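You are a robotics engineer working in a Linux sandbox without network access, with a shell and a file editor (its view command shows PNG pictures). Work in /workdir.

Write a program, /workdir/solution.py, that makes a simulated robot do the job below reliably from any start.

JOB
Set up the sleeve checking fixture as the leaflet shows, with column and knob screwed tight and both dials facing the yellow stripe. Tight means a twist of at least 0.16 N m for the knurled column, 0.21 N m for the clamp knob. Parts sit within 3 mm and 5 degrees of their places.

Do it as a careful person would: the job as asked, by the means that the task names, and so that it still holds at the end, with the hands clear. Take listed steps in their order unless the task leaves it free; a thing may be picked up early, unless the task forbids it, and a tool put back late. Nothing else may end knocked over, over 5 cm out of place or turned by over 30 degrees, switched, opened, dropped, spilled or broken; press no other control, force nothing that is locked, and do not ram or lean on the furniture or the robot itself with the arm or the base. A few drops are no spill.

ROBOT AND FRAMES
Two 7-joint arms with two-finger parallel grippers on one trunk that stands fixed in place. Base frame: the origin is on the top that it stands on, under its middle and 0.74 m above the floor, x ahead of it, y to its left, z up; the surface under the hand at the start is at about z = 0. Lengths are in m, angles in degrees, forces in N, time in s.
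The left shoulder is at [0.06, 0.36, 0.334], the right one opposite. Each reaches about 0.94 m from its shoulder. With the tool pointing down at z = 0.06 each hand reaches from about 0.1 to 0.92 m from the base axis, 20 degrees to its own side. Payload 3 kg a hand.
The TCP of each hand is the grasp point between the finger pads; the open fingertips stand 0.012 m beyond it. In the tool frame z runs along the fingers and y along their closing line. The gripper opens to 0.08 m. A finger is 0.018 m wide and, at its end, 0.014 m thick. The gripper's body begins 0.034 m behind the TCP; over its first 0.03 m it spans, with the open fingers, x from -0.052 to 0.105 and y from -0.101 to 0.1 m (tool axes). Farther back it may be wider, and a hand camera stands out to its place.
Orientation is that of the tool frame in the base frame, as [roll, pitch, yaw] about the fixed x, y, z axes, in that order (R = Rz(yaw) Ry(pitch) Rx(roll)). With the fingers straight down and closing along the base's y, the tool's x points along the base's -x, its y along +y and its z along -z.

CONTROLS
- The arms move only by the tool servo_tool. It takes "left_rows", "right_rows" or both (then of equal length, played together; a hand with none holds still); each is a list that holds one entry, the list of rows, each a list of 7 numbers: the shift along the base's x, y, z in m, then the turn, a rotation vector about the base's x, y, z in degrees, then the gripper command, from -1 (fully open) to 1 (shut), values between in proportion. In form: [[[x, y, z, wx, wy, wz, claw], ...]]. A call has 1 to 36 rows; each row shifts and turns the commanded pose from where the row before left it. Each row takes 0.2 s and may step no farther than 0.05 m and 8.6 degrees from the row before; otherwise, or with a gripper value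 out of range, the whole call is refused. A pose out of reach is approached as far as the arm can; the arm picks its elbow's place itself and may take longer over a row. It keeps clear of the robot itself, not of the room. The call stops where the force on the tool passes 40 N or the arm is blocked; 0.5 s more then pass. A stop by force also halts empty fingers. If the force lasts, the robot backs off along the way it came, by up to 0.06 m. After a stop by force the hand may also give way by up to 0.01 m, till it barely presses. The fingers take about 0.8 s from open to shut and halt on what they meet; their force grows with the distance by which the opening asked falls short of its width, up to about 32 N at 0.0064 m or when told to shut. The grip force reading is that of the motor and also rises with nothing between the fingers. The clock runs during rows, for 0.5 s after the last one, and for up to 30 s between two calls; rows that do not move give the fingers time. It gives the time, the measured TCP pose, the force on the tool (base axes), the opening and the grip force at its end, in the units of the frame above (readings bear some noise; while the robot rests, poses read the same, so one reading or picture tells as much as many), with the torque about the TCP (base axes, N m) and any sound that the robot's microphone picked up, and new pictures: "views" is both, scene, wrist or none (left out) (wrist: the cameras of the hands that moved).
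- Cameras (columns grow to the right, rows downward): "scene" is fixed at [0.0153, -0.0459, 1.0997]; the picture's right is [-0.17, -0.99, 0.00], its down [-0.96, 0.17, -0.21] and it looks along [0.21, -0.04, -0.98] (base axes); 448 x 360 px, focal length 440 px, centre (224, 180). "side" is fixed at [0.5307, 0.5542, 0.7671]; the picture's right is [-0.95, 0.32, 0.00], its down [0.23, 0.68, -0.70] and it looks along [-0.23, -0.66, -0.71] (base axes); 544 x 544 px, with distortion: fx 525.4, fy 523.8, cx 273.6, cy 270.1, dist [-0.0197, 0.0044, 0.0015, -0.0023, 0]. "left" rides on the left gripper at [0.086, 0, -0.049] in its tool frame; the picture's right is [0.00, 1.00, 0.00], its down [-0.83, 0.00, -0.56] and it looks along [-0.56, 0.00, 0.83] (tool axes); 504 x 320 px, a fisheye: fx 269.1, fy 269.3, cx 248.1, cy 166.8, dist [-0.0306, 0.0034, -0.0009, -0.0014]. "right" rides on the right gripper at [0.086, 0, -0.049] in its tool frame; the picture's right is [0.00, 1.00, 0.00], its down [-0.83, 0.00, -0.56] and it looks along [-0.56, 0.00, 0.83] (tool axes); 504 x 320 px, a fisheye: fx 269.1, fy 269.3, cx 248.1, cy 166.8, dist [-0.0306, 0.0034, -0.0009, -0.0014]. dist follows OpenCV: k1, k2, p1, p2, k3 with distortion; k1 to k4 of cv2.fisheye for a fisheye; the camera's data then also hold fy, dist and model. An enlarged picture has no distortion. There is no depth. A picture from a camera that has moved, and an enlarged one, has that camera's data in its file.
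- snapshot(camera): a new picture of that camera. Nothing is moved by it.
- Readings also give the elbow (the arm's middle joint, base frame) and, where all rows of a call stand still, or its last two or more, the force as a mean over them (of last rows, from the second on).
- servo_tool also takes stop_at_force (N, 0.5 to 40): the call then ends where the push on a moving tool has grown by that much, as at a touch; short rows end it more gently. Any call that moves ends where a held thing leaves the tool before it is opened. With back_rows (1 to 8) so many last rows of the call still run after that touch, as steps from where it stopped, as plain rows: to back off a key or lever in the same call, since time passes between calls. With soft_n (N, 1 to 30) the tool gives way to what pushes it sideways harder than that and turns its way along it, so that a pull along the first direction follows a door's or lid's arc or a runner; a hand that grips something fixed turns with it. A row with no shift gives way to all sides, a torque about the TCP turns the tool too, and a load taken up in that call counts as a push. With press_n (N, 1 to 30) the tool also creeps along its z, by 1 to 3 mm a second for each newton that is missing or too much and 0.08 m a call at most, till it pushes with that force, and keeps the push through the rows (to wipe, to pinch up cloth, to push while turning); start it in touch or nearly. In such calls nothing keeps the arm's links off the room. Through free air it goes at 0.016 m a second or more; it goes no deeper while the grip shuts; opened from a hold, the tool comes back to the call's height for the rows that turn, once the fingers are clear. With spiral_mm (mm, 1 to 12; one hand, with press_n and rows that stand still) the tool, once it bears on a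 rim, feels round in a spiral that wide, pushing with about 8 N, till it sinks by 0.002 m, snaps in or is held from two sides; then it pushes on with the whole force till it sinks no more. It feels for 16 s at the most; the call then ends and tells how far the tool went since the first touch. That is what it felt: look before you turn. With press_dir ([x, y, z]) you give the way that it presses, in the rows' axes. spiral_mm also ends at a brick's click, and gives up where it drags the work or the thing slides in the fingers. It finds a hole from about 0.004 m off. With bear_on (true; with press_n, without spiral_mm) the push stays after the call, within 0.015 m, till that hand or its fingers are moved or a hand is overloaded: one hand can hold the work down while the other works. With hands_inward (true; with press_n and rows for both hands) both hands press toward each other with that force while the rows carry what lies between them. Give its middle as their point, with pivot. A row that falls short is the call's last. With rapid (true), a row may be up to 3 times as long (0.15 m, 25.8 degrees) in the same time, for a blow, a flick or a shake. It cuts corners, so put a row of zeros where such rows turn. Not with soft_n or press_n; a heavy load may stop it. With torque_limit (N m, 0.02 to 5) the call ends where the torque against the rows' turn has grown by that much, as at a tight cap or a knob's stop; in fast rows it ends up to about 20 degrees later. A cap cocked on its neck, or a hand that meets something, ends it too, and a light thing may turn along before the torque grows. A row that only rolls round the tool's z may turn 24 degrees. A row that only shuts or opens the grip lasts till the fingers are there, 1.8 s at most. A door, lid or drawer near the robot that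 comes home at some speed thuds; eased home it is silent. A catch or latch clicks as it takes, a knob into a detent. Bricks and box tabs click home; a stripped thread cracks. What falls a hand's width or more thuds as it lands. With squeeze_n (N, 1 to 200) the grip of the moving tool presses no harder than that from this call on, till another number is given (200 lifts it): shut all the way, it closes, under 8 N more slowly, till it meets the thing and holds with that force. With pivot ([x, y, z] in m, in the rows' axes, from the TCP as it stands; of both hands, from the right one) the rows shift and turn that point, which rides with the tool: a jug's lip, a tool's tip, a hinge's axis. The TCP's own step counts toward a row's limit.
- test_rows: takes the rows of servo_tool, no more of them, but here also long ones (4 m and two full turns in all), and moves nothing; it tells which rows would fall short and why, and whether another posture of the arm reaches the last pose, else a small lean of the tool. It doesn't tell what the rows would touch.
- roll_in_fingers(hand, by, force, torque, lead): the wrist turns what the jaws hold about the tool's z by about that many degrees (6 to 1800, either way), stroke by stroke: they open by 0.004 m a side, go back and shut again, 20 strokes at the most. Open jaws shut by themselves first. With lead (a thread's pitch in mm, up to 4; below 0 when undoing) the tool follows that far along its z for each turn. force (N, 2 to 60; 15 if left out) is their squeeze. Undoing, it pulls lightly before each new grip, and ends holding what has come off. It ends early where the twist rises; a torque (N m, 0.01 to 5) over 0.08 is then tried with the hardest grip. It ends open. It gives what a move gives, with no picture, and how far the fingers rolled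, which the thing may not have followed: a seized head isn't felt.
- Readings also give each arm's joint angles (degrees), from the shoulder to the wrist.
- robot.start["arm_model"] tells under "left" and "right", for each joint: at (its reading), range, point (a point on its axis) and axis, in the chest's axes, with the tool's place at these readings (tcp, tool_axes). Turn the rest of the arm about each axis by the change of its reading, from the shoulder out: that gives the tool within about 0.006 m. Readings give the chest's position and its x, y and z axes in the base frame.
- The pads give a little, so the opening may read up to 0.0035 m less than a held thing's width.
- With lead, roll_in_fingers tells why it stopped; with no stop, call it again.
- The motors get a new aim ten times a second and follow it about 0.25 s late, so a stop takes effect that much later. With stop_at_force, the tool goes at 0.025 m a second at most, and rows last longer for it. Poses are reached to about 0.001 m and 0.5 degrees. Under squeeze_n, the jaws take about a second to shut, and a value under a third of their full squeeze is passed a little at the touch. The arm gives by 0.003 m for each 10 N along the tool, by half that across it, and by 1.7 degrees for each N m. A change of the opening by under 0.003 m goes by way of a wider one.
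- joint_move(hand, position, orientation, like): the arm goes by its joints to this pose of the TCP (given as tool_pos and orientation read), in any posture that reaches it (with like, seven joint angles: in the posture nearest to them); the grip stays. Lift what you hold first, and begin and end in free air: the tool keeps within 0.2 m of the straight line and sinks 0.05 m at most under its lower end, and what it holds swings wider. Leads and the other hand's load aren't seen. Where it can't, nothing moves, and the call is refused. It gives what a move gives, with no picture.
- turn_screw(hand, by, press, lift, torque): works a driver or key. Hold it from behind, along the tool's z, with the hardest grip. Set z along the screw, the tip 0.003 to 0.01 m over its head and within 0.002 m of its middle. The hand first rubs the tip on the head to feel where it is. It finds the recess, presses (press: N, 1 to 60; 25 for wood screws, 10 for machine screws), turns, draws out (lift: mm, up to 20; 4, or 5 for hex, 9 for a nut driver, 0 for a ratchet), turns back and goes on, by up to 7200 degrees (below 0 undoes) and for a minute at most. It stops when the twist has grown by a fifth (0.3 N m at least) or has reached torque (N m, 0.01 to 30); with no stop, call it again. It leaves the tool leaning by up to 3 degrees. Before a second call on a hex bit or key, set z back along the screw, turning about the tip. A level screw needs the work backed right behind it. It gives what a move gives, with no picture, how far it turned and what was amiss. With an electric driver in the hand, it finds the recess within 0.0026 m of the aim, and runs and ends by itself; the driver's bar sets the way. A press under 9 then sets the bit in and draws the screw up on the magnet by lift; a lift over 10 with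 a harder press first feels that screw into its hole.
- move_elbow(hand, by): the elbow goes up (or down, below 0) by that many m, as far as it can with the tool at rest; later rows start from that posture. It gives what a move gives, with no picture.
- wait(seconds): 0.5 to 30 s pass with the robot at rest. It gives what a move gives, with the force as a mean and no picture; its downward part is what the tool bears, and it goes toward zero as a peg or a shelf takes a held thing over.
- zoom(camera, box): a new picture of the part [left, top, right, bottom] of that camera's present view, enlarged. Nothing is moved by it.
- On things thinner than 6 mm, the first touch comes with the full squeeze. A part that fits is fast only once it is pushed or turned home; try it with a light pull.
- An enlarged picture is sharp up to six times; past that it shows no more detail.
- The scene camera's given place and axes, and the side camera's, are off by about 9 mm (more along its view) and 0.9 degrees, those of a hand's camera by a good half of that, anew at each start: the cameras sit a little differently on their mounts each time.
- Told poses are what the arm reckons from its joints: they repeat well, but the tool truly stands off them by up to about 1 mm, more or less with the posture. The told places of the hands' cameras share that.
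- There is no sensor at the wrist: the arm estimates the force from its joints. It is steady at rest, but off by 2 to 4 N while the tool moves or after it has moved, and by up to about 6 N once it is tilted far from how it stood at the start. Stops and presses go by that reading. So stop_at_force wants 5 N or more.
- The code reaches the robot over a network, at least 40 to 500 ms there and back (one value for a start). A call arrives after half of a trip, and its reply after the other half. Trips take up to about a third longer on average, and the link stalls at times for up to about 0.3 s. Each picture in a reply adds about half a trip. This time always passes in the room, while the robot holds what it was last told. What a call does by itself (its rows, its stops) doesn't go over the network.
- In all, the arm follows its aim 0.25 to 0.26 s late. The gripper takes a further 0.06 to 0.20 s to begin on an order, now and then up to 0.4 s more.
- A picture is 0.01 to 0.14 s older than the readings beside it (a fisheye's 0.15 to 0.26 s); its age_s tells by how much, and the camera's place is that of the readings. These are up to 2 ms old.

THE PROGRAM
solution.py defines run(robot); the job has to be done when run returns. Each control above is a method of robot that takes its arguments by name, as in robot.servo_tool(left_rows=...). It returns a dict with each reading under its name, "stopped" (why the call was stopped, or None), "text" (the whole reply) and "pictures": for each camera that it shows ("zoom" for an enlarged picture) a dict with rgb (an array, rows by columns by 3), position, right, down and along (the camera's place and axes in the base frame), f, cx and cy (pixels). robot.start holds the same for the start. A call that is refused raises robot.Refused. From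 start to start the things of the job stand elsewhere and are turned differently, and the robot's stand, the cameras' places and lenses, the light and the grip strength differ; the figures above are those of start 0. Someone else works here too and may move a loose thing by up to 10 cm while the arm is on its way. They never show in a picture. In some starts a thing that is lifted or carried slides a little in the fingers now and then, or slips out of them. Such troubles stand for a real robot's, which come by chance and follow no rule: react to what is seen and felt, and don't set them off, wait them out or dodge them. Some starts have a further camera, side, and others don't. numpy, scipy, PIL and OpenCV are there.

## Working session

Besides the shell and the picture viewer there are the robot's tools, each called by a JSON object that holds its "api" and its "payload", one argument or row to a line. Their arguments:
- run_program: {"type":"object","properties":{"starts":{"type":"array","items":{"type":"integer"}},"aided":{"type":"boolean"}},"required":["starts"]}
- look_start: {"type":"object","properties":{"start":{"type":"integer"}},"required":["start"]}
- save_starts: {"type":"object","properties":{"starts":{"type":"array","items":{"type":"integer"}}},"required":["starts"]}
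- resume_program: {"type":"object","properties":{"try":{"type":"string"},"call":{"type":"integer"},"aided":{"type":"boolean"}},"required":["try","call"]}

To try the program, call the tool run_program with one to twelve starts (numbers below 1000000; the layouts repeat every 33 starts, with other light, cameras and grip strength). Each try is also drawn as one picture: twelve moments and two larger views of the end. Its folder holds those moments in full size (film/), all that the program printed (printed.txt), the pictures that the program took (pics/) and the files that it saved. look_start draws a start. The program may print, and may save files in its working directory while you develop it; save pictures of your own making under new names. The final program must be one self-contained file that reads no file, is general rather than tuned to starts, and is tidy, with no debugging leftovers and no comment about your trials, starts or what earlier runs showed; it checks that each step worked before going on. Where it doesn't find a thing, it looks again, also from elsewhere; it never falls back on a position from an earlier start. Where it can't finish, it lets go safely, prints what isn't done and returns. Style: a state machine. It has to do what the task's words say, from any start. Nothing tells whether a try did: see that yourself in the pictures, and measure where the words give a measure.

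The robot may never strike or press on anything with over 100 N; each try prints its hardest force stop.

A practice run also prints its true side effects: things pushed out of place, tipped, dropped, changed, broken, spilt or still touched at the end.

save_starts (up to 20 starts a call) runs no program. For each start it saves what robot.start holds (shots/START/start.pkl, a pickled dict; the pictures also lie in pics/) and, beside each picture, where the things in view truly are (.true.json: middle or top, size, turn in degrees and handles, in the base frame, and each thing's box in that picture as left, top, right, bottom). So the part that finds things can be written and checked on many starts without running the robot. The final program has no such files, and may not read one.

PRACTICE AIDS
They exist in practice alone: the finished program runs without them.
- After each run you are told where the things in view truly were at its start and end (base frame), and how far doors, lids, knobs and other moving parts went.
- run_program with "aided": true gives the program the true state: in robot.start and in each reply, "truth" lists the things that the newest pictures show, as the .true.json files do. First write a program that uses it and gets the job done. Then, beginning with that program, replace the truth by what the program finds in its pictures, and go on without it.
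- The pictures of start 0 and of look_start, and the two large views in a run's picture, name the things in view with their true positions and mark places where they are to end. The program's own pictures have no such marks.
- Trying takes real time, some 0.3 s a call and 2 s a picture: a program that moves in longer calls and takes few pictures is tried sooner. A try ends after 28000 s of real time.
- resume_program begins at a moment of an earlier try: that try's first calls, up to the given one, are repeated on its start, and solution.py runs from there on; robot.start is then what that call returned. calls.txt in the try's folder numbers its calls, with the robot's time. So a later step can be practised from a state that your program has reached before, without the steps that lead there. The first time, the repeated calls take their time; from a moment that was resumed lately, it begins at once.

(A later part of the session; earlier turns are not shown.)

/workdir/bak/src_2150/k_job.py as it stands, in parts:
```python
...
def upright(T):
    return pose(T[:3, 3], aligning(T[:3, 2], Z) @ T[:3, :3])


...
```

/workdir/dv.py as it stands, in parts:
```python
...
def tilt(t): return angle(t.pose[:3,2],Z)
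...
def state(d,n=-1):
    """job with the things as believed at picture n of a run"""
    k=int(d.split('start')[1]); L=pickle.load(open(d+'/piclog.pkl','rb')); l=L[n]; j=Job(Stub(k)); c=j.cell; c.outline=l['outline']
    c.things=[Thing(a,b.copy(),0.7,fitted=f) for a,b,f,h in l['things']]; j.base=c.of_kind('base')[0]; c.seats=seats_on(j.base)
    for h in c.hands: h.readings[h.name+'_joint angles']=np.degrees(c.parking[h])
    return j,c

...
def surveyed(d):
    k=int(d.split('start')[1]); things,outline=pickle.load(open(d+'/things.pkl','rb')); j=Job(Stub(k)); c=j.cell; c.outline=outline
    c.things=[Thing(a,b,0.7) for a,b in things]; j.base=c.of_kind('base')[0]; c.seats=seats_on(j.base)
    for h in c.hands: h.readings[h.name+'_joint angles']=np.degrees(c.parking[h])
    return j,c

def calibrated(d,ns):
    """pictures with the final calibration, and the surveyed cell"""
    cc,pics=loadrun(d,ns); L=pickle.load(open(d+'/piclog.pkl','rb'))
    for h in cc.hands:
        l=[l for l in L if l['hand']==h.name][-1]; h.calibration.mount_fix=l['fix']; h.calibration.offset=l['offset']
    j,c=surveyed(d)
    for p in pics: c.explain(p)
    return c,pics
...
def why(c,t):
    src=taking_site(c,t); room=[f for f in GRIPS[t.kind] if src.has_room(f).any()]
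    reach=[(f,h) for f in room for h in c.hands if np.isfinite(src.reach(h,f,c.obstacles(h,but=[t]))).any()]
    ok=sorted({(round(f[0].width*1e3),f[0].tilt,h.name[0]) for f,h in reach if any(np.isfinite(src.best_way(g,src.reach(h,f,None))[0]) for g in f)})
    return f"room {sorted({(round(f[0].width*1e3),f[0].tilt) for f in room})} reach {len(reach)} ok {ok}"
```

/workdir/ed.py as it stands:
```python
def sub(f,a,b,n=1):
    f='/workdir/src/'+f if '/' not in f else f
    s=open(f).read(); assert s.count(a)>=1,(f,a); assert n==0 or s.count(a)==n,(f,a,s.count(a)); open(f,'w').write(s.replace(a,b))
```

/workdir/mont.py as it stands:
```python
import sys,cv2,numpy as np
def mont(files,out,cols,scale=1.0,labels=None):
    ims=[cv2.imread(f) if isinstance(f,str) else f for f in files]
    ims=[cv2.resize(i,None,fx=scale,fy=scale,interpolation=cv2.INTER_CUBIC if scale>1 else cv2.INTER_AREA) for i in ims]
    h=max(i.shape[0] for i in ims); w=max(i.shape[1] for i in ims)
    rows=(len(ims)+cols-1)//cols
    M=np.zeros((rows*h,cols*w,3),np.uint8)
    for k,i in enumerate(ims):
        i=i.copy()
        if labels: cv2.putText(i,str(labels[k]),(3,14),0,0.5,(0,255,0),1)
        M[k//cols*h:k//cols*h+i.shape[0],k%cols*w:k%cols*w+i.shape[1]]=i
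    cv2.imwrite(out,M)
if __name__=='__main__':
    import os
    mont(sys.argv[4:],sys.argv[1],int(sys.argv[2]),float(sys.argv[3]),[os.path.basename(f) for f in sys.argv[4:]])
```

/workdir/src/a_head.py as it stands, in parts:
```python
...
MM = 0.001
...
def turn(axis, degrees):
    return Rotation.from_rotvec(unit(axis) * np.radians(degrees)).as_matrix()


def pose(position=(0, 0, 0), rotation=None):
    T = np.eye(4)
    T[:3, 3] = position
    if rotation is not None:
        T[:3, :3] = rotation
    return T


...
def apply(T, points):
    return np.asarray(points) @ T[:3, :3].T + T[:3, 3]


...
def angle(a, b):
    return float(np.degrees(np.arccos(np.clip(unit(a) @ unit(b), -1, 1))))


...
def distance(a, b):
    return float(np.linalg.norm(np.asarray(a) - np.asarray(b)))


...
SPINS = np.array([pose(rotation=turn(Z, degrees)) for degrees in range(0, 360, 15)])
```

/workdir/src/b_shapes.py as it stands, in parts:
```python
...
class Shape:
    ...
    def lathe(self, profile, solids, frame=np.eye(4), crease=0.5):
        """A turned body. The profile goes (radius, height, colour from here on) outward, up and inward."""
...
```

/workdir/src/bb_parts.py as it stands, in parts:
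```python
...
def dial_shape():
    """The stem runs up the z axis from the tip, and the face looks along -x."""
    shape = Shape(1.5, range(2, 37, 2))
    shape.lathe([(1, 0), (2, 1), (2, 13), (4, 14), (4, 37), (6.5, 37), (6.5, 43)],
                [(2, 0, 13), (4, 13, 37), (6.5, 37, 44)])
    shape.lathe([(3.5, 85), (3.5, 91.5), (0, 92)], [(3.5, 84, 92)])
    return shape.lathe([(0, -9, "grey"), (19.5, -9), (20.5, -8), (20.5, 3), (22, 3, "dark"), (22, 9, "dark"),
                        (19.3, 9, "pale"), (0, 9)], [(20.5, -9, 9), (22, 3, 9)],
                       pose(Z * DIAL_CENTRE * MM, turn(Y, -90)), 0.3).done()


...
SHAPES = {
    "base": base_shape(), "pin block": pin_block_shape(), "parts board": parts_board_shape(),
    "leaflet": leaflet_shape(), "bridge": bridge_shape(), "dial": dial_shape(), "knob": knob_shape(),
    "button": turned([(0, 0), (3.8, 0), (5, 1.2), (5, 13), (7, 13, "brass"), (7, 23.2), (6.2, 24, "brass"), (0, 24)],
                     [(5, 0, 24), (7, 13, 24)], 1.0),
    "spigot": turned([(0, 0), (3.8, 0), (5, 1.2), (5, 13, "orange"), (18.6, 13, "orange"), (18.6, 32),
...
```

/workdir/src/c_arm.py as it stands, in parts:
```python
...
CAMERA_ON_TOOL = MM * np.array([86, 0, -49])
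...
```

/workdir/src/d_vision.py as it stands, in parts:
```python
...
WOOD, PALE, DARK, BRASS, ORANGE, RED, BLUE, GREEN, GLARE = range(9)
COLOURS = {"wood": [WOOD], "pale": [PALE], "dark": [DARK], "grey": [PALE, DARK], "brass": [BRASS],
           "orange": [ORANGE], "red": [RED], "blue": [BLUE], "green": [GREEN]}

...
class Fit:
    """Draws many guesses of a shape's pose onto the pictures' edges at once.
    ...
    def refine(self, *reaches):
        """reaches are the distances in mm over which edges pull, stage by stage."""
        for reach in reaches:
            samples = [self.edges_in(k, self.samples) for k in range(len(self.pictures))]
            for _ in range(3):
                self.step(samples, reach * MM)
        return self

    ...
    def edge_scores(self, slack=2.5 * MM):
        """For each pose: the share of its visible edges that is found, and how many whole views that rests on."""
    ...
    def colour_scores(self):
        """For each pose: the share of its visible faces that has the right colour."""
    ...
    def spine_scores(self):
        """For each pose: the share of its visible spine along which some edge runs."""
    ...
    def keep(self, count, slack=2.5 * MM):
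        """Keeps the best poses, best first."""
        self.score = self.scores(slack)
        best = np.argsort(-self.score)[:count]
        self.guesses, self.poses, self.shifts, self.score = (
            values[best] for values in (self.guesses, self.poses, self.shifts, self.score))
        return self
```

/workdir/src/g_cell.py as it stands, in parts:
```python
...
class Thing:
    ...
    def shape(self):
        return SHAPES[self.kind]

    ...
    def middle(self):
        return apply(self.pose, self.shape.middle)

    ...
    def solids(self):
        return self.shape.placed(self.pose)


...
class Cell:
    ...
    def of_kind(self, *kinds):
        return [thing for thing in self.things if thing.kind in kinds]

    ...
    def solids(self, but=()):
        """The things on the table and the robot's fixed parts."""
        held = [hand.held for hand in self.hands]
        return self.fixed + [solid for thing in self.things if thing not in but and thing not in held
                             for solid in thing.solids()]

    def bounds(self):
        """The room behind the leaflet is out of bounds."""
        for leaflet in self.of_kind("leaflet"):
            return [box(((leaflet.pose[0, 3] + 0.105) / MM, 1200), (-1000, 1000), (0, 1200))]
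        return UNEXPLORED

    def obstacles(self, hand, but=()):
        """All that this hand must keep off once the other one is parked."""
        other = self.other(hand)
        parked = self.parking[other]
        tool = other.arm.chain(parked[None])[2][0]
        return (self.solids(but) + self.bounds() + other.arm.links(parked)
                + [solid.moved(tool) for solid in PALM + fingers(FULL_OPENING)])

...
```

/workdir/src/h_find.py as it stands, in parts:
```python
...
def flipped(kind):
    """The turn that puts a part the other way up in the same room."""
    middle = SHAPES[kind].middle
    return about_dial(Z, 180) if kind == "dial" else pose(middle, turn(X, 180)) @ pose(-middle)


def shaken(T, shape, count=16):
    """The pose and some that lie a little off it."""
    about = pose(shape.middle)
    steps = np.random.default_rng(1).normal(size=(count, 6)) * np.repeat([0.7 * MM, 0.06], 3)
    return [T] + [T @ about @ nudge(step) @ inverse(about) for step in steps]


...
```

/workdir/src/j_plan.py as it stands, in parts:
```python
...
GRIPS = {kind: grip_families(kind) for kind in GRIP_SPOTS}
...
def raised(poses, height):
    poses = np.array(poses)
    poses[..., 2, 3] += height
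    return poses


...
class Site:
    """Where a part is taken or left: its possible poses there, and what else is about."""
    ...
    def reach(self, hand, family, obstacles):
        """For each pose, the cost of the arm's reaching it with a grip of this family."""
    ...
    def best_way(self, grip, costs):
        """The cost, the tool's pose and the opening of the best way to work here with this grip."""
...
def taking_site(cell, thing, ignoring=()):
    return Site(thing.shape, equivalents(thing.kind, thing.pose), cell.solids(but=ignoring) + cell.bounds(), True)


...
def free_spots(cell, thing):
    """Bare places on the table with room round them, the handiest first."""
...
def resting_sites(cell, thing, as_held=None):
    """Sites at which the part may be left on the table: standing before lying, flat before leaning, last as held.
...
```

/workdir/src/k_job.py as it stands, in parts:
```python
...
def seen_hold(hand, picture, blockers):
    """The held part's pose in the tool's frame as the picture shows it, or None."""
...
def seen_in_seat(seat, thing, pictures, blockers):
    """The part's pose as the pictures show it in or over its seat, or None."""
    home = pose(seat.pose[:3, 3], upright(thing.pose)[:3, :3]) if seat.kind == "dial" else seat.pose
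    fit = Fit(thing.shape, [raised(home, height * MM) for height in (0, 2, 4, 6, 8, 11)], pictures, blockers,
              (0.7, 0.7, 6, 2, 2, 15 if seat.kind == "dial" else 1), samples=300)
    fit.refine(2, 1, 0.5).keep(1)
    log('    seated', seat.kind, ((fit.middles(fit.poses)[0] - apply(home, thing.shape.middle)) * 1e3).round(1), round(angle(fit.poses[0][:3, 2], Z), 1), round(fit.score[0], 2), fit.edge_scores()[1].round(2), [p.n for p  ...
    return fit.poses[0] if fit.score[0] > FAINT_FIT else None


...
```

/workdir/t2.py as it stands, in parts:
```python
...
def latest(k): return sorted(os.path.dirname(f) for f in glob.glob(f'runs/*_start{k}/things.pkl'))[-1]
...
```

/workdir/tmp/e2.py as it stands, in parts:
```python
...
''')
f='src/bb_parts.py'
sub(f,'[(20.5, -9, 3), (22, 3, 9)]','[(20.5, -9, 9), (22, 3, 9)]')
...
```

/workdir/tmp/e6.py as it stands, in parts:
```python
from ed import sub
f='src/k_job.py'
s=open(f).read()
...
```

```bash
cd /workdir && cat tmp/a4.py dv.py t2.py dryall.sh lg.sh; grep -n "dial" runs/027_start6/log.txt | cut -c1-200 | tail -50
```

```text
from dv import *
d='runs/027_start6'; ns=[203,204,205,206,207,208,215,216]
c,pics=calibrated(d,ns); L=pickle.load(open(d+'/piclog.pkl','rb')); ims=[]
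for p in pics:
    l=L[p.n]; held=[t for t in l['things'] if t[3]]
    if held: T=p.tool@L[206]['hold']
    else:
        j,cc=state(d,p.n); T=min([t.pose for t in cc.of_kind('dial')],key=lambda T:distance(T[:2,3],p.target[:2]))
        if p.n<209: T=[t for t in state(d,212)[1].of_kind('dial') if t.middle[1]<0.06][0].pose
    f=Fit(SHAPES['dial'],shaken(T,SHAPES['dial']),[p],(),samples=300).refine(2,1,.5).keep(1)
    print(p.n,f.edge_scores()[0].round(2),f.edge_scores()[1].round(2),f.colour_scores().round(2),f.spine_scores().round(2),f.score.round(2))
    ims.append(crop(p,apply(T,SHAPES['dial'].middle),0.065,300,[(SHAPES['dial'],f.as_seen(0)[0])]))
grid(ims,4)
# offline helpers
import glob,json,os,sys,pickle,time
exec(''.join(open(f).read() for f in sorted(glob.glob('/workdir/src/*.py'))))
from mont import mont
log=print
def TRUTH(t): return ''
def CLOCK(j): return ''
def loadpic(f,cal=None,blockers=()):
    c=json.load(open(f[:-3]+'json')); c['rgb']=cv2.imread(f)[...,::-1].copy()
    if cal is None: cal=Calibration()
    if isinstance(cal,np.ndarray): cal=Calibration(cal)
    return Picture(c,cal,blockers)
def overlay(pic,items,scale=1.0,edges=False,blockers=(),text=None):
    im=cv2.resize(pic.rgb[...,::-1].copy(),None,fx=scale,fy=scale,interpolation=cv2.INTER_CUBIC)
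    if edges:
        for u,cl in zip(pic.edges,pic.claimed[1:]):
            x,y=np.rint((u+0.5)*scale-0.5).astype(int)
            if 0<=x<im.shape[1] and 0<=y<im.shape[0]: im[y,x]=(0,0,255) if cl else (255,255,0)
    for shape,T in items:
        f=Fit(shape,[T],[pic],blockers); p,d,w=f.edges_in(0,5000); W,away,_,_=f.match(0,p,d); u=pic.project(W)[0][0]
        for ui,wi,ri in zip(u,w[0],away[0]):
            x,y=np.rint((ui+0.5)*scale-0.5).astype(int)
            if wi>0: cv2.rectangle(im,(x,y),(x+(scale>1.4),y+(scale>1.4)),(0,255,0) if ri<0.3*MM+f.pixel_size(0)[0,0] else (255,0,255),-1)
    if text: cv2.putText(im,text,(3,32),0,0.5,(0,255,255),1)
    return im
PAL=np.array([(60,110,160),(200,200,200),(40,40,40),(0,220,220),(0,120,255),(0,0,200),(255,60,0),(0,200,0),(255,0,255)],np.uint8)
class Stub:
    def __init__(s,k): s.start=pickle.load(open(f'/workdir/shots/{k%33}/start.pkl','rb'))
def loadrun(d,n=None,usefix=True):
    """cell and pictures of a run that had devhooks"""
    k=int(d.split('start')[1]); c=Cell(Stub(k)); L=pickle.load(open(d+'/piclog.pkl','rb')); fs=sorted(glob.glob(d+'/pics/*zoom.png'),key=lambda f:int(os.path.basename(f).split('_')[0])); pics=[]
    H={h.name:h for h in c.hands}
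    for i,(f,l) in enumerate(zip(fs,L)):
        if usefix: H[l['hand']].calibration.mount_fix=l['fix']; H[l['hand']].calibration.offset=l.get('offset',np.zeros(3))
        if n is not None and (i>=n if isinstance(n,int) else i not in n): continue
        c.hands[0].readings.update(l['readings']); p=loadpic(f,H[l['hand']].calibration,[s for h in c.hands for s in h.solids()]); p.hand=l['hand']; p.n=i; p.target=l['target']; p.tool=H[l['hand']].tool; pics.append(p)
    for h in c.hands:
        own=[loadpic0(f) for f,l in zip(fs[:21],L) if l['hand']==h.name]
        if own: h.calibration.learn_wood(own)
    return c,pics
class loadpic0:
    def __init__(s,f): s.rgb=cv2.imread(f)[...,::-1]
NAMES={'rest button':'button','centring spigot':'spigot','guide pillar':'pillar','master sleeve':'sleeve','gauge bridge':'bridge','thick washer':'washer','stem bush':'bush','dial gauge':'dial','knurled column':'column','clamp knob':'knob','fixture leaflet':'leaflet','gauge parts board':'parts board','pin block':'pin block'}
def truth(k):
    S={}
    for f in glob.glob(f'/workdir/shots/{k%33}/pics/*.true.json'):
        for t in json.load(open(f))['things']: S[(t['name'],tuple(t['centre']))]=dict(t,kind=NAMES[t['name']])
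    return list(S.values())

def tilt(t): return angle(t.pose[:3,2],Z)
def report(c,k):
    tr=truth(k); bad=0
    for t in tr:
        if t['kind'] not in COUNTS: continue
        m=[(distance(x.middle,t['centre']),x) for x in c.of_kind(t['kind'])]
        d,x=min(m,key=lambda v:v[0]) if m else (9,None)
        if d>0.004 or abs(tilt(x)-t['tilt'])>6 and abs(180-tilt(x)-t['tilt'])>6 or (tilt(x)>150 and t['kind'] not in('bridge','washer')): print('   ',t['kind'],t['centre'],t['tilt'],'MISSING' if d>0.03 else f'err {((x.middle-t["centre"])*1e3).round(1)} tilt {tilt(x):.0f}')
    for x in c.things:
        if x.kind in COUNTS and not any(t['kind']==x.kind and distance(x.middle,t['centre'])<0.03 for t in tr): print('    FALSE',x.kind,x.middle.round(3),round(x.score,2))

def state(d,n=-1):
    """job with the things as believed at picture n of a run"""
    k=int(d.split('start')[1]); L=pickle.load(open(d+'/piclog.pkl','rb')); l=L[n]; j=Job(Stub(k)); c=j.cell; c.outline=l['outline']
    c.things=[Thing(a,b.copy(),0.7,fitted=f) for a,b,f,h in l['things']]; j.base=c.of_kind('base')[0]; c.seats=seats_on(j.base)
    for h in c.hands: h.readings[h.name+'_joint angles']=np.degrees(c.parking[h])
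    return j,c

def show(d,ns,kind,T,out='/workdir/tmp/o.png',scale=1.0,refine=True,cols=True):
    c,pics=loadrun(d,ns); j,cc=state(d,ns[0]); bl=[s for t in cc.things if distance(t.middle,apply(T,SHAPES[kind].middle))>0.012 for s in t.solids()]
    for p in pics: cc.explain(p)
    f=Fit(SHAPES[kind],shaken(T,SHAPES[kind]),pics,bl,samples=300)
    if refine: f.refine(2,1,.5)
    f.keep(1); print(kind,'edge',f.edge_scores(),'colour',f.colour_scores().round(2),f.middles(f.poses)[0].round(4),'tilt',round(angle(f.poses[0][:3,2],Z)))
    ims=[overlay(p,[(SHAPES[kind],f.as_seen(k)[0])],scale,edges=not cols,blockers=bl) for k,p in enumerate(pics)]
    rows=[np.hstack(ims)]+([np.hstack([cv2.resize(PAL[p.colours],None,fx=scale,fy=scale,interpolation=0) for p in pics])] if cols else [])
    cv2.imwrite(out,np.vstack(rows)); return f,pics

def surveyed(d):
    k=int(d.split('start')[1]); things,outline=pickle.load(open(d+'/things.pkl','rb')); j=Job(Stub(k)); c=j.cell; c.outline=outline
    c.things=[Thing(a,b,0.7) for a,b in things]; j.base=c.of_kind('base')[0]; c.seats=seats_on(j.base)
    for h in c.hands: h.readings[h.name+'_joint angles']=np.degrees(c.parking[h])
    return j,c

def calibrated(d,ns):
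    """pictures with the final calibration, and the surveyed cell"""
    cc,pics=loadrun(d,ns); L=pickle.load(open(d+'/piclog.pkl','rb'))
    for h in cc.hands:
        l=[l for l in L if l['hand']==h.name][-1]; h.calibration.mount_fix=l['fix']; h.calibration.offset=l['offset']
    j,c=surveyed(d)
    for p in pics: c.explain(p)
    return c,pics
def crop(p,P,r,size=250,items=(),edges=False,colours=False,blockers=()):
    im=cv2.resize(PAL[p.colours],None,fx=2,fy=2,interpolation=0) if colours else overlay(p,items,2.0,edges=edges,blockers=blockers)
    u=p.project(np.array(P))[0]*2; s=p.f*2/distance(p.eye,P)*r; h=size/2
    im=cv2.warpAffine(im,np.array([[h/s,0,h-u[0]*h/s],[0,h/s,h-u[1]*h/s]]),(size,size),flags=cv2.INTER_CUBIC); cv2.putText(im,str(p.n),(3,15),0,0.5,(0,255,255),1); return im
def grid(ims,n,out='/workdir/tmp/o.png'):
    ims=ims+[ims[0]*0]*(-len(ims)%n); cv2.imwrite(out,np.vstack([np.hstack(ims[i:i+n]) for i in range(0,len(ims),n)]))
def seeing(pics,P): return [p for p in pics if p.inside(p.project(np.array(P))[0],10)]

def topview(c,P,r=0.16,size=330,extra=(),text=''):
    t=np.linspace(r,-r,size); G=np.stack(np.meshgrid(P[0]+t,P[1]+t,indexing='ij'),-1); im=np.zeros((size,size,3),np.uint8)+np.uint8([60,110,160]); H=np.zeros((size,size))
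    def px(W): return np.column_stack([(r-(W[:,1]-P[1]))/(2*r)*size,(r-(W[:,0]-P[0]))/(2*r)*size]).astype(np.int32)
    items=[(s,(200,200,200)) for s in c.fixed[1:]]+[(s,{'base':(60,60,60),'leaflet':(200,230,230),'pin block':(170,170,170),'parts board':(150,150,150)}.get(x.kind,(0,160,0) if x.fitted else (0,220,255))) for x in c.things for s in x.solids()]
    for s,col in sorted(items,key=lambda v:v[0].skin(1)[:,2].max()):
        W=s.skin(max(s.half.max()/6,0.003)); W=W[W[:,2]>-0.002]
        if len(W)>2: h=cv2.convexHull(px(W)); cv2.fillPoly(im,[h],col); cv2.polylines(im,[h],True,(0,0,0))
    for s in extra: cv2.polylines(im,[cv2.convexHull(px(s.skin(0.01)))],True,(255,0,255))
    cv2.circle(im,(size//2,size//2),3,(0,0,255),-1); cv2.putText(im,text,(3,15),0,0.5,(255,0,0),2); return im
def built(j,c,upto):
    """fills the seats before the first one of this kind with the nearest parts"""
    for s in c.seats:
        if s.kind==upto: break
        m=[t for t in c.loose_parts() if t.kind==s.kind]
        t=m[0] if m else Thing(s.kind,s.pose)
        if not m: c.things.append(t)
        t.pose=s.pose; t.fitted=True; s.filled_by=t
def why(c,t):
    src=taking_site(c,t); room=[f for f in GRIPS[t.kind] if src.has_room(f).any()]
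    reach=[(f,h) for f in room for h in c.hands if np.isfinite(src.reach(h,f,c.obstacles(h,but=[t]))).any()]
    ok=sorted({(round(f[0].width*1e3),f[0].tilt,h.name[0]) for f,h in reach if any(np.isfinite(src.best_way(g,src.reach(h,f,None))[0]) for g in f)})
    return f"room {sorted({(round(f[0].width*1e3),f[0].tilt) for f in room})} reach {len(reach)} ok {ok}"
from dv import *
def dry(d,verbose=False):
    j,c=surveyed(d); st=State.CHOOSE; n=0; out=[]; T0=time.process_time()
    while st is not State.FACE_DIALS and n<120:
        n+=1
        if st is State.CHOOSE: st=j.choose()
        elif st is State.EXAMINE: st=State.PLAN
        elif st is State.PLAN:
            t=time.process_time()
            try: st=j.plan()
            except Setback as e:
                out.append(f'FAIL({j.thing.kind}@{j.thing.middle.round(3).tolist()} for {j.seat.kind} {time.process_time()-t:.0f}s)')
                if j.thing.kind==j.seat.kind: j.thing.pose=j.seat.pose; j.thing.fitted=True; j.seat.filled_by=j.thing
                else: c.forget(j.thing)
                st=State.CHOOSE
            dt=time.process_time()-t
        elif st is State.TAKE:
            m=j.move; T=m.leaving@inverse(m.grip.tool)
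            out.append(f"{j.thing.kind[:3]}{'' if j.to_seat else '>TABLE'}{'/%d'%m.grip.tilt if m.grip.tilt else ''}{':c%.0f'%m.cost if m.cost>18 else ''}{':%.0fs'%dt if dt>5 else ''}")
            if verbose: print(f"{j.thing.kind:7s}{m.hand.name:6s} tilt{m.grip.tilt:4d} cost {m.cost:4.1f} slack {(m.opening-m.grip.width)*500:.1f} seat {j.to_seat} hold {(inverse(m.grip.tool)[:3,3]*1e3).round(1)} drop {(T[2,3]-j.seat.pose[2,3])*1e3:.1f} {dt:.1f}s")
            j.thing.pose=T
            if j.to_seat: j.thing.pose[:3,3]=j.seat.pose[:3,3]; j.thing.fitted=True; j.seat.filled_by=j.thing
            st=State.CHOOSE
        elif st is State.SEARCH: out.append('missing-'+j.seat.kind); t=Thing(j.seat.kind,j.seat.pose,0.7,fitted=True); c.things.append(t); j.seat.filled_by=t; st=State.CHOOSE
        else: out.append(str(st)); break
    for x in c.of_kind('dial'):
        o=plan_turning(c,x,j.base.pose[:3,:3]); out.append('turn:'+('%d'%o[2] if o else 'FAIL')); x.pose=pose(x.pose[:3,3],j.base.pose[:3,:3])
    print(d.split('start')[1],' '.join(out),f'[{time.process_time()-T0:.0f}s]',flush=True)
def latest(k): return sorted(os.path.dirname(f) for f in glob.glob(f'runs/*_start{k}/things.pkl'))[-1]
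if __name__=='__main__':
    for k in sys.argv[1:]: dry(latest(int(k)))
#!/bin/bash
# dry run of the planner on layouts
cd /workdir; export OMP_NUM_THREADS=1 OPENBLAS_NUM_THREADS=1
printf "%s\n" "$@" | xargs -P2 -I{} timeout 500 python3 t2.py {} 2>&1 | sort -n
#!/bin/bash
# lg.sh run [from-pattern] : compact log
sed -n "/${2:-SURVEY}/,\$p" runs/$1/log.txt | grep -v "^CHOOSE\|^PLAN\|^CARRY\|^CHECK\|^INSERT\|^EXAMINE\|^RECOVER\|shift base\|      stop.*\(spiral\|roll_in\)" | sed -e 's/ real=.*//; s/truth err//; s/\[ */[/g; s/  */ /g' | cut -c1-${3:-170}
394:INSERT dial t=2235 real=1413 cpu=227
395:    hold dial [-0.1  0.1 -0.4] [-0.1  0.4 -0.6] 0.35 198 42.6
398:CHECK dial t=2249 real=1424 cpu=227
400:    seated dial [ 0.1 -0.2 -0.8] 0.3 0.56 [0.83] [199] | truth err [-0.  -0.  -0.7] tilt 0 yaw -135.0
401:CHOOSE dial t=2256 real=1428 cpu=228
402:EXAMINE dial t=2256 real=1428 cpu=228
403:  examine dial 0.65 [ 0.396 -0.247  0.017] -> [ 0.3957 -0.2476  0.0167] tilt 90 [200, 201] [200, 201] False | truth err [-0.3 -1.6 -0.3] tilt 90 yaw -40.0
404:PLAN dial t=2267 real=1438 cpu=231
405:TAKE dial t=2267 real=1441 cpu=235
407:    shift dial [-0.2  0.4 -0.1] 0.6 202
409:CARRY dial t=2293 real=1456 cpu=235
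410:    hold dial [5.5 0.1 9.8] [-0.1 21.9  0.1] 0.39 203 42.9
411:    hold dial [-5.8 -0.5 -2.9] [  0.1 -11.3  -0.5] 0.39 204 42.9
412:INSERT dial t=2305 real=1469 cpu=236
413:    hold dial [-0.3  0.3 -7. ] [ -0.1 -10.3   0.6] 0.59 205 42.9
416:CHECK dial t=2320 real=1485 cpu=237
418:    seated dial [-0.1 -0.2 -0.3] 0.6 0.15 [0.84] [206] | truth err [-0.3  0.7  1.8] tilt 0 yaw -81.0
420:    seated dial [ 0.1 -0.1 -0.6] 0.8 0.26 [1.66] [206, 207] | truth err [-0.3  0.7  1.8] tilt 0 yaw -81.0
422:    seated dial [ 0.2 -0.2 -0.4] 0.9 0.24 [2.49] [206, 207, 208] | truth err [-0.3  0.7  1.8] tilt 0 yaw -81.0
423:CHOOSE dial t=2337 real=1499 cpu=239
424:EXAMINE dial t=2337 real=1499 cpu=239
425:  examine dial 0.7 [0.34  0.044 0.112] -> [0.3406 0.0428 0.1089] tilt 0 [209, 210, 211] [210, 211] False | truth err [ 0.6 -0.2 -1.1] tilt 0 yaw -81.0
426:CHOOSE dial t=2354 real=1516 cpu=245
427:FACE_DIALS dial t=2354 real=1516 cpu=245
430:    seated dial [ 0.3 -0.1 -0.3] 0.8 0.53 [1.68] [212, 213] | truth err [-0.7 -1.1 -0.2] tilt 0 yaw -135.0
433:    shift dial [ 0.5  0.4 -0.4] 0.69 214
435:FACE_DIALS dial t=2389 real=1549 cpu=249
438:    seated dial [ 0.   0.  -0.7] 0.8 0.19 [1.65] [215, 216] | truth err [-0.7 -1.1 -0.2] tilt 0 yaw -90.0
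440:    seated dial [-0.1 -0.  -0.6] 0.5 0.25 [2.47] [215, 216, 217] | truth err [-0.7 -1.1 -0.2] tilt 0 yaw -90.0
441:CHOOSE dial t=2404 real=1561 cpu=251
442:EXAMINE dial t=2404 real=1561 cpu=251
443:  examine dial 0.72 [0.339 0.096 0.11 ] -> [0.3407 0.0961 0.1086] tilt 0 [218, 219, 220] [218, 220] False | truth err [ 0.7 -0.9 -1.4] tilt 0 yaw -90.0
444:CHOOSE dial t=2423 real=1576 cpu=255
445:FACE_DIALS dial t=2423 real=1576 cpu=255
448:    seated dial [ 0.4  0.1 -0.2] 0.3 0.33 [1.66] [221, 222] | truth err [-0.7 -1.1 -0.2] tilt 0 yaw -90.0
452:    seated dial [ 0.  -0.2 -0.5] 0.9 0.2 [1.65] [223, 224] | truth err [-0.7 -0.1 -0.2] tilt 0 yaw -81.0
454:    seated dial [ 0.1 -0.2 -0.8] 0.5 0.25 [2.49] [223, 224, 225] | truth err [-0.7 -0.1 -0.2] tilt 0 yaw -81.0
455:CHOOSE dial t=2457 real=1600 cpu=259
456:EXAMINE dial t=2457 real=1600 cpu=259
457:  examine dial 0.7 [0.339 0.043 0.11 ] -> [0.3392 0.0431 0.1081] tilt 0 [226, 227] [226, 227] False | truth err [-0.8  0.1 -1.9] tilt 0 yaw -81.0
458:CHOOSE dial t=2468 real=1609 cpu=261
459:FACE_DIALS dial t=2468 real=1609 cpu=261
462:    seated dial [ 0.4  0.4 -0.7] 0.8 0.51 [1.67] [228, 229] | truth err [-0.7 -1.1 -0.2] tilt 0 yaw -90.0
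466:    seated dial [ 0.3 -0.  -0.8] 0.4 0.56 [1.67] [230, 231] | truth err [-0.7 -0.1 -0.2] tilt 0 yaw -81.0
469:    shift dial [-0.1 -0.3 -0.2] 0.67 232
471:FACE_DIALS dial t=2509 real=1643 cpu=267
474:    seated dial [ 0.1  0.3 -1.1] 0.4 0.41 [1.53] [233, 234] | truth err [-0.7 -1.1 -0.2] tilt 0 yaw -90.0
478:    seated dial [-0.2 -0.1 -0.9] 0.7 0.25 [1.66] [235, 236] | truth err [-0.7 -0.1 -0.2] tilt 0 yaw -90.0
480:    seated dial [-0.2 -0.3 -0.7] 0.9 0.32 [2.43] [235, 236, 237] | truth err [-0.7 -0.1 -0.2] tilt 0 yaw -90.0
482:REVIEW dial t=2530 real=1660 cpu=271
```

```bash
cd /workdir && export PYTHONPATH=.:$PYTHONPATH OMP_NUM_THREADS=1 OPENBLAS_NUM_THREADS=1 && cat > tmp/e1.py <<'EOF'
from ed import sub
sub('src/bb_parts.py','''    return shape.lathe([(0, -9, "grey"), (19.5, -9), (20.5, -8), (20.5, 3), (22, 3, "dark"), (22, 9, "dark"),
                        (19.3, 9, "pale"), (0, 9)], [(20.5, -9, 9), (22, 3, 9)],''','''    return shape.lathe([(0, -9, "shiny"), (19.5, -9), (20.5, -8), (20.5, 3), (22, 3, "dark"), (22, 9, "dark"),
                        (19.3, 9, "light"), (0, 9)], [(20.5, -9, 9), (22, 3, 9)],''')
sub('src/d_vision.py','''COLOURS = {"wood": [WOOD], "pale": [PALE], "dark": [DARK], "grey": [PALE, DARK], "brass": [BRASS],
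           "orange": [ORANGE], "red": [RED], "blue": [BLUE], "green": [GREEN]}''','''COLOURS = {"light": [PALE, WOOD], "dark": [DARK], "grey": [PALE, DARK], "shiny": [PALE, DARK, WOOD], "brass": [BRASS],
           "orange": [ORANGE], "red": [RED], "blue": [BLUE], "green": [GREEN]}''')
EOF
python3 tmp/e1.py; grep -n '"pale"\|"wood"' src/*.py
cat > tmp/a5.py <<'EOF'
from dv import *
d='runs/027_start6'; ns=[199,206,207,208,212,213,215,216,217,221,222,223,224,225,233,234,235,236,237]
c,pics=calibrated(d,ns); L=pickle.load(open(d+'/piclog.pkl','rb'))
for p in pics:
    j,cc=state(d,p.n); th=min(cc.of_kind('dial'),key=lambda t:distance(t.pose[:2,3],p.target[:2])); T=th.pose
    if 205<p.n<209: T=[t for t in state(d,212)[1].of_kind('dial') if t.middle[1]<0.06][0].pose
    out=[]
    for TT in (T,T@flipped('dial')):
        f=Fit(SHAPES['dial'],shaken(TT,SHAPES['dial']),[p],cc.solids(but=[th]),(0.7,0.7,6,2,2,15),samples=300).refine(2,1,.5).keep(1)
        out.append('e %.2f c %.2f sp %.2f tot %.2f'%(f.edge_scores()[0][0],f.colour_scores()[0],f.spine_scores()[0],f.score[0]))
    print(p.n,'view angle from face %.0f'%angle(-T[:3,0],(p.eye-apply(T,Z*.064))*[1,1,0]),'|',out[0],'| flipped',out[1])
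EOF
python3 tmp/a5.py
```

```text
199 view angle from face 105 | e 0.61 c 1.00 sp 0.67 tot 0.55 | flipped e 0.29 c 0.48 sp 1.00 tot 0.20
206 view angle from face 171 | e 0.57 c 0.98 sp 1.00 tot 0.57 | flipped e 0.35 c 0.83 sp 1.00 tot 0.35
207 view angle from face 111 | e 0.56 c 1.00 sp 0.67 tot 0.51 | flipped e 0.32 c 0.42 sp 0.67 tot 0.18
208 view angle from face 129 | e 0.57 c 1.00 sp 0.50 tot 0.48 | flipped e 0.32 c 0.68 sp 0.67 tot 0.25
212 view angle from face 75 | e 0.56 c 1.00 sp 0.50 tot 0.47 | flipped e 0.38 c 0.23 sp 0.50 tot 0.14
213 view angle from face 105 | e 0.62 c 1.00 sp 0.67 tot 0.56 | flipped e 0.35 c 0.47 sp 1.00 tot 0.23
215 view angle from face 150 | e 0.61 c 1.00 sp 1.00 tot 0.61 | flipped e 0.31 c 0.76 sp 1.00 tot 0.30
216 view angle from face 150 | e 0.61 c 0.97 sp 0.50 tot 0.52 | flipped e 0.35 c 0.81 sp 0.33 tot 0.28
217 view angle from face 90 | e 0.67 c 1.00 sp 1.00 tot 0.67 | flipped e 0.48 c 0.12 sp 1.00 tot 0.15
221 view angle from face 30 | e 0.60 c 0.96 sp 0.67 tot 0.54 | flipped e 0.31 c 0.88 sp 1.00 tot 0.31
222 view angle from face 150 | e 0.59 c 0.98 sp 1.00 tot 0.59 | flipped e 0.33 c 0.75 sp 1.00 tot 0.32
223 view angle from face 159 | e 0.63 c 0.97 sp 1.00 tot 0.63 | flipped e 0.34 c 0.79 sp 1.00 tot 0.34
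224 view angle from face 141 | e 0.57 c 0.95 sp 0.67 tot 0.52 | flipped e 0.33 c 0.80 sp 0.75 tot 0.31
225 view angle from face 81 | e 0.56 c 1.00 sp 1.00 tot 0.56 | flipped e 0.37 c 0.08 sp 1.00 tot 0.10
233 view angle from face 61 | e 0.52 c 0.92 sp 1.00 tot 0.52 | flipped e 0.30 c 0.72 sp 1.00 tot 0.28
234 view angle from face 120 | e 0.57 c 0.97 sp 1.00 tot 0.57 | flipped e 0.31 c 0.73 sp 1.00 tot 0.29
235 view angle from face 120 | e 0.56 c 0.97 sp 0.67 tot 0.50 | flipped e 0.33 c 0.69 sp 1.00 tot 0.29
236 view angle from face 180 | e 0.56 c 0.98 sp 0.67 tot 0.51 | flipped e 0.37 c 0.87 sp 0.33 tot 0.29
237 view angle from face 120 | e 0.55 c 1.00 sp 1.00 tot 0.55 | flipped e 0.31 c 0.77 sp 0.67 tot 0.27
```

```bash
cd /workdir && export PYTHONPATH=.:$PYTHONPATH OMP_NUM_THREADS=1 OPENBLAS_NUM_THREADS=1 && cat > tmp/a6.py <<'EOF'
from dv import *
import sys
d=sys.argv[1]; L=pickle.load(open(d+'/piclog.pkl','rb'))
ns=[i for i,l in enumerate(L) if any(t[3] for t in l['things']) and (len(sys.argv)<3 or any(t[3] and t[0] in sys.argv[2:] for t in l['things']))]
c,pics=calibrated(d,ns)
for p in pics:
    l=L[p.n]; j,cc=state(d,p.n); h=[h for h in cc.hands if h.name==p.hand][0]; h.readings.update(l['readings']); h.calibration=p.calibration
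    h.drift=p.told[:3,3]+h.calibration.offset-apply(h.tool,CAMERA_ON_TOOL)
    k=[i for i,t in enumerate(l['things']) if t[3]][0]; h.held=cc.things[k]
    first=p.n
    while first-1 in ns: first-=1
    h.hold=L[first]['hold']
    seen_hold(h,p,cc.solids())
EOF
python3 tmp/a6.py runs/027_start6
```

```text
    hold button [ 0.5 -0.1 -0.6] [-0.1 -0.1 -0. ] 0.67 66 12.9
    hold button [ 0.5 -0.  -0.7] [ 0.  -0.2 -0. ] 0.65 67 12.9
    hold button [-1.2 -0.   0. ] [ 0.   0.4 -0. ] 0.68 72 12.9
    hold button [-1.2 -0.1 -0. ] [-0.   0.4  0. ] 0.68 73 12.9
    hold button [ 0.7 -0.1  0.4] [-0.   0.1  0. ] 0.65 78 12.6
    hold button [ 0.8 -0.   0.5] [-0.   0.2 -0.1] 0.63 79 12.6
    hold button [-4.2  0.  -0.1] [  0.  -16.3   0. ] 0.67 80 12.3
    hold bush [-0.7 -0.1 -0.4] [-0.1 -1.2 -0. ] 0.66 89 19.2
    hold bush [-0.8 -0.1  0.3] [-0.  -1.1  0. ] 0.67 95 19.2
    hold bush [-0.7 -0.1 -0.4] [ 0.  -1.3  0. ] 0.66 101 19.2
    hold bush [-0.4 -0.1  0. ] [-0.  -1.1 -0. ] 0.66 105 19.2
    hold bush [-0.4 -0.1  0.7] [-0.  -1.2 -0. ] 0.66 109 19.2
    hold button [ 0.8 -0.1  0.1] [ 0.  -0.5 -0. ] 0.7 116 12.9
    hold button [ 0.8 -0.1  0. ] [-0.  -0.3  0.1] 0.72 117 12.9
    hold spigot [-0.3 -0.  -0.6] [ 0.  -0.6  0. ] 0.77 122 36.3
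    hold spigot [-0.5 -0.2 -0.6] [-0.  -0.9  0. ] 0.72 123 36.3
    hold column [ 0.6  0.  -0.6] [-0.  -1.3 -0. ] 0.61 128 25.2
    hold column [-1.4 -0.   0.5] [ 0.   0.9 -0. ] 0.6 129 25.2
    hold pillar [-0.3 -0.1  0.5] [-0.  -0.9 -0. ] 0.69 141 19.5
    hold pillar [ 0.3 -0.1  0.1] [-0.1 -0.9 -0. ] 0.69 142 19.5
    hold sleeve [-0.2 -0.1 -0.6] [ 0.2  0.2 -0. ] 0.53 147 55.8
    hold sleeve [-0.2  0.  -0.6] [ 0.2  0.1 -0. ] 0.53 148 55.8
    hold bridge [-0.9 -0.4  0.4] [-0.   0.1 -0.4] 0.75 153 27.9
    hold bridge [-1.  -0.4  0.4] [-0.   0.1 -0.4] 0.75 154 27.9
    hold washer [-0.8 -0.  -0.7] [-0.  -0.6 -0. ] 0.68 159 25.2
    hold washer [-0.8 -0.2 -0.9] [ 0.  -0.6  0. ] 0.68 160 25.2
    hold knob [-0.5 -0.2 -0.7] [ 0.1 -0.8 -0.1] 0.7 165 32.1
    hold knob [-1.2  0.   0.4] [-0.   0.1 -0. ] 0.63 169 32.1
    hold knob [-1.2  0.1  0.4] [-0.  0. -0.] 0.64 170 32.1
    hold bush [-2.1 -0.1 -0.1] [-0.  -0.6  0. ] 0.63 180 19.2
    hold bush [-2.  -0.1 -0.1] [-0.1 -0.8  0. ] 0.6 181 19.2
    hold bush [-1.7  0.1  1. ] [-0. -1.  0.] 0.64 191 18.6
    hold bush [-1.7  0.   1.1] [-0.  -0.9  0. ] 0.63 192 18.6
    hold dial [-0.2  0.2 -0.3] [-0.1  0.1 -0.8] 0.61 197 42.6
    hold dial [-0.4  0.1 -0.3] [-0.1  0.1 -0.6] 0.61 198 42.6
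    hold dial [-0.6 -0.  -0.4] [-0.1  0.2  0.2] 0.41 203 42.9
    hold dial [-0.3 -0.1 -0.5] [-0.2  0.5  0.4] 0.61 204 42.9
    hold dial [-0.4 -0.  -0.5] [-0.1  0.2  0.3] 0.66 205 42.9
```

```bash
cd /workdir && export PYTHONPATH=.:$PYTHONPATH OMP_NUM_THREADS=1 OPENBLAS_NUM_THREADS=1 && cat > tmp/e1.py <<'EOF'
from ed import sub
sub('src/k_job.py','''    home = pose(seat.pose[:3, 3], upright(thing.pose)[:3, :3]) if seat.kind == "dial" else seat.pose
    fit = Fit(thing.shape, [raised(home, height * MM) for height in (0, 2, 4, 6, 8, 11)], pictures, blockers,
              (0.7, 0.7, 6, 2, 2, 15 if seat.kind == "dial" else 1), samples=300)
''','''    homes, yaw_spread = [seat.pose], 1
    if seat.kind == "dial":
        homes, yaw_spread = pose(seat.pose[:3, 3], upright(thing.pose)[:3, :3]) @ SPINS[::2], 15
    guesses = [raised(home, height * MM) for home in homes for height in (0, 2, 4, 6, 8, 11)]
    fit = Fit(thing.shape, guesses, pictures, blockers, (0.7, 0.7, 6, 2, 2, yaw_spread), samples=300)
''')
sub('src/k_job.py','''apply(home, thing.shape.middle)) * 1e3).round(1), round(angle''','''apply(seat.pose, thing.shape.middle)) * 1e3).round(1), round(angle''')
EOF
python3 tmp/e1.py; ./dryall.sh 2 3 7 8 9 11 14 15 17 18 23 24 26 28 29 31 32 0 12 4
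```

```text
0 but but but/-30 spi col pil sle/48 bri/-42 was kno>TABLE/-20 kno bus bus dia/80 dia/80 turn:45 turn:45 [19s]
2 but but but spi/10 col>TABLE/30 col pil/10 sle/-30 bri/-36 was/-10 kno bus/36 bus dia/-20 dia/80 turn:-134 turn:150 [21s]
3 but but but/-36 spi/36 col pil sle bri/20 was/42 kno bus/-20 bus/36:5s dia>TABLE:23s dia/-72 dia/-80 turn:60 turn:45 [45s]
4 but but but/54 spi col>TABLE/36 col pil/10 sle bri was/30 kno bus bus dia>TABLE:18s dia/-80:c20 dia/60 turn:30 turn:-134 [38s]
7 but but>TABLE/120:c18 but/54:c19 but>TABLE/72 but>TABLE/72 but>TABLE/72 but>TABLE/72 but>TABLE/72 but>TABLE/72 but>TABLE/72 but>TABLE/72 but>TABLE/72 but>TABLE/72 but>TABLE/72 but>TABLE/72 but>TABLE/72 but>TABLE/72 State.GIVE_UP turn:FAIL turn:FAIL [43s]
8 but but but spi>TABLE/120 spi/54:c18 col pil sle bri>TABLE bri was/48:c20 kno>TABLE/-10 kno bus bus/30:6s dia>TABLE/120 dia/-80 dia/-72:c19 turn:-134 turn:45 [33s]
9 but>TABLE:6s but but>TABLE/-80 but>TABLE/-80 but>TABLE/-80 but>TABLE/-80 but>TABLE/-80 but>TABLE/-80 but>TABLE/-80 but>TABLE/-80 but>TABLE/-80 but>TABLE/-80 but>TABLE/-80 but>TABLE/-80 but>TABLE/-80 but>TABLE/-80 State.GIVE_UP turn:FAIL turn:FAIL [27s]
11 but>TABLE/-72 but but>TABLE/66 but>TABLE/66 but>TABLE/66 but>TABLE/66 but>TABLE/66 but>TABLE/66 but>TABLE/66 but>TABLE/66 but>TABLE/66 but>TABLE/66 but>TABLE/66 but>TABLE/66 but>TABLE/66 but>TABLE/66 State.GIVE_UP turn:FAIL turn:FAIL [32s]
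12 but but but/-10 spi col pil sle bri was kno bus bus dia/-10 dia/-36 turn:30 turn:45 [9s]
14 but but but/-30 spi/30 col pil sle/20 bri was kno bus bus/20 dia>TABLE:19s dia>TABLE:20s dia>TABLE:19s dia>TABLE:19s dia>TABLE:21s dia>TABLE:21s dia>TABLE:19s dia>TABLE:22s dia>TABLE:25s dia>TABLE:21s dia>TABLE:24s dia>TABLE:26s dia>TABLE:22s dia>TABLE:26s State.GIVE_UP turn:FAIL turn:FAIL [325s]
15 but but/-10 but/42:6s spi/-36 col pil sle bri/-30 was kno>TABLE/48 kno bus bus dia>TABLE:10s dia>TABLE:10s dia/-72 dia/-60 turn:-134 turn:45 [39s]
17 bus>TABLE bus>TABLE bus>TABLE but>TABLE/-60:12s but>TABLE/-60 but>TABLE/-60 but>TABLE/-60 but>TABLE/-60 but>TABLE/-60 but>TABLE/-60 but>TABLE/-60 but>TABLE/-60 but>TABLE/-60 but>TABLE/-60 State.GIVE_UP turn:FAIL turn:FAIL [55s]
18 but but but/-10 spi col dia>TABLE/-60 pil/10 sle/-30 bri>TABLE bri was kno bus bus/-36 dia/-54 dia>TABLE:22s dia/-80 turn:60 turn:-59 [41s]
23 but/54 but/-30:5s but spi col>TABLE/-42 col pil/10 sle/-42 bri was kno bus bus dia/-66 dia>TABLE:15s dia/-80 turn:-134 turn:-134 [41s]
24 but but but spi col>TABLE/48:5s col pil sle/10 bri FAIL(washer@[0.046, 0.452, 0.007] for washer 3s) dia>TABLE:19s kno bus bus dia/-54 dia/-60 turn:-134 turn:60 [42s]
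26 but but but spi/30 col pil/20 sle bri>TABLE:7s bri was/10 kno bus bus/-10 dia>TABLE:26s dia/-72 dia/-48 turn:-149 turn:60 [48s]
28 but but/-36 but/42:7s spi col>TABLE/-42 col pil sle bri was kno bus bus>TABLE:11s bus dia/-90:c22 dia>TABLE/-105 dia/-80 turn:45 turn:150 [36s]
29 but but but spi/-10 col pil sle bri/20 was kno bus bus/54 dia>TABLE:23s dia/-48 dia/-36 turn:30 turn:45 [36s]
31 but>TABLE:7s spi>TABLE but/60:c21 but but spi col pil>TABLE/66 pil/10 sle/-20 bri/20 was>TABLE:7s was kno bus bus dia>TABLE:19s dia/-90:c21 dia/-80:c20 turn:-134 turn:-134 [55s]
32 but but pil>TABLE/-20 but>TABLE/128:c22 bus>TABLE spi>TABLE/-10 pil>TABLE but/-42:c20 spi col pil sle bri was kno>TABLE:6s kno bus bus dia/-80:c22 dia>TABLE:13s dia/-42 turn:-134 turn:-89 [54s]
```

```bash
cd /workdir && export PYTHONPATH=.:$PYTHONPATH OMP_NUM_THREADS=1 OPENBLAS_NUM_THREADS=1 && cat > tmp/a7.py <<'EOF'
from t2 import *
j,c=surveyed(latest(7))
bs=c.of_kind('button'); print([(b.middle.round(3),round(tilt(b))) for b in bs])
b=bs[0]
spot=free_spots(c,b)[0]; print(spot)
b.pose=pose(spot+7*MM*Z,turn(Y,-90))@pose(-12*MM*Z)
print(why(c,b))
src=taking_site(c,b); site=next(resting_sites(c,b))
def table(site):
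  for f in GRIPS['button']:
    if abs(f[0].tilt) in (30,36,42,48,54,60,66):
        for h in c.hands[:1] if spot[1]>0 else c.hands[1:]:
            ob=c.obstacles(h,but=[b])
            A=[np.isfinite(src.best_way(g,src.reach(h,f,ob))[0]) for g in f]
            B=[np.isfinite(site.best_way(g,site.reach(h,f,ob))[0]) for g in f]
            print('%4d'%f[0].tilt,''.join('#' if a and b_ else 's' if a else 't' if b_ else '.' for a,b_ in zip(A,B)))
table(site)
for s in c.seats[:3]:
    print(s.place); table(Site(b.shape,s.pose@SPINS,c.solids(but=[b])+c.bounds(),depth=.013,drop=.0075))
EOF
python3 tmp/a7.py
```

```text
[(array([0.433, 0.201, 0.012]), 0), (array([0.171, 0.408, 0.012]), 0), (array([0.26 , 0.293, 0.007]), 90)]
[0.44 0.2  0.  ]
room [(14, -90), (14, -80), (14, -72), (14, -66), (14, -60), (14, 72), (14, 80), (14, 90), (14, 105), (14, 120), (14, 128), (14, 135)] reach 20 ok [(14, -90, 'l'), (14, -90, 'r'), (14, -80, 'l'), (14, -80, 'r'), (14, -72, 'l'), (14, -72, 'r'), (14, -66, 'l'), (14, -66, 'r'), (14, -60, 'l'), (14, -60, 'r'), (14, 72, 'l'), (14, 72, 'r'), (14, 80, 'l'), (14, 80, 'r'), (14, 90, 'l'), (14, 90, 'r'), (14, 105, 'l'), (14, 105, 'r'), (14, 120, 'l'), (14, 120, 'r')]
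  30 tttttttttttttttttttttt
 -30 tttttttttttttttttttttt
  36 tttttttttttttttttttttt
 -36 tt.ttttttttttttttttttt
  42 tttttttttttttttttttttt
 -42 ...................t.t
  48 ttt.ttttttttttttt.tttt
 -48 ......................
  54 ....t...tt.t.t.tt.t.t.
 -54 ......................
  60 ....................t.
 -60 ...........s....s.s.s.
 -66 ...........s....s.s.s.
  66 ......................
(-28, 0, 9)
  30 .tt.tttttttttttttttttt
 -30 .t.ttttttttttttttttttt
  36 .tt.t.tttt.ttttttttttt
 -36 .t.t.tttt.tttttttttttt
  42 .tt.t.tttt.tttttt.tttt
 -42 .t.t.tttt.tttttt.ttttt
  48 .tt.t.tttt.t.tttt.tttt
 -48 ..........t.t.tt.t.t.t
  54 .tt.t.tttt.t.tttt.tttt
 -54 ......................
  60 .tt.t.tttt.t.tttt.ttt.
 -60 ...........s....s.s.s.
 -66 ...........s....s.s.s.
  66 ..t.t.tttt.t.t.tt.ttt.
(14, 24.25, 9)
  30 .tt.tttttttttttttttttt
 -30 .t.ttttttttttttttttttt
  36 .tt.t.tttt.ttttttttttt
 -36 .t.t.tttt.tttttttttttt
  42 .tt.t.tttt.tttttt.tttt
 -42 .t.t.tttt.tttttt.ttttt
  48 .tt.t.tttt.t.tttt.tttt
 -48 ..........t.t.tt.t.t.t
  54 .tt.t.tttt.t.tttt.tttt
 -54 ......................
  60 ...............t....t.
 -60 ...........s....s.s.s.
 -66 ...........s....s.s.s.
  66 ......................
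(14, -24.25, 9)
  30 .tt.tttttttttttttttttt
 -30 .t.ttttttttttttttttttt
  36 .tt.t.tttt.ttttttttttt
 -36 .t.t.tttt.tttttttttttt
  42 .tt.t.tttt.tttttt.tttt
 -42 .t.t.tttt.tttttt.ttttt
  48 .tt.t.tttt.t.tttt.tttt
 -48 ..........t.t.tt.t.t.t
  54 .tt.t.tttt.t.tttt.tttt
 -54 ......................
  60 ...............t....t.
 -60 ...........s....s.s.s.
 -66 ...........s....s.s.s.
  66 ......................
```

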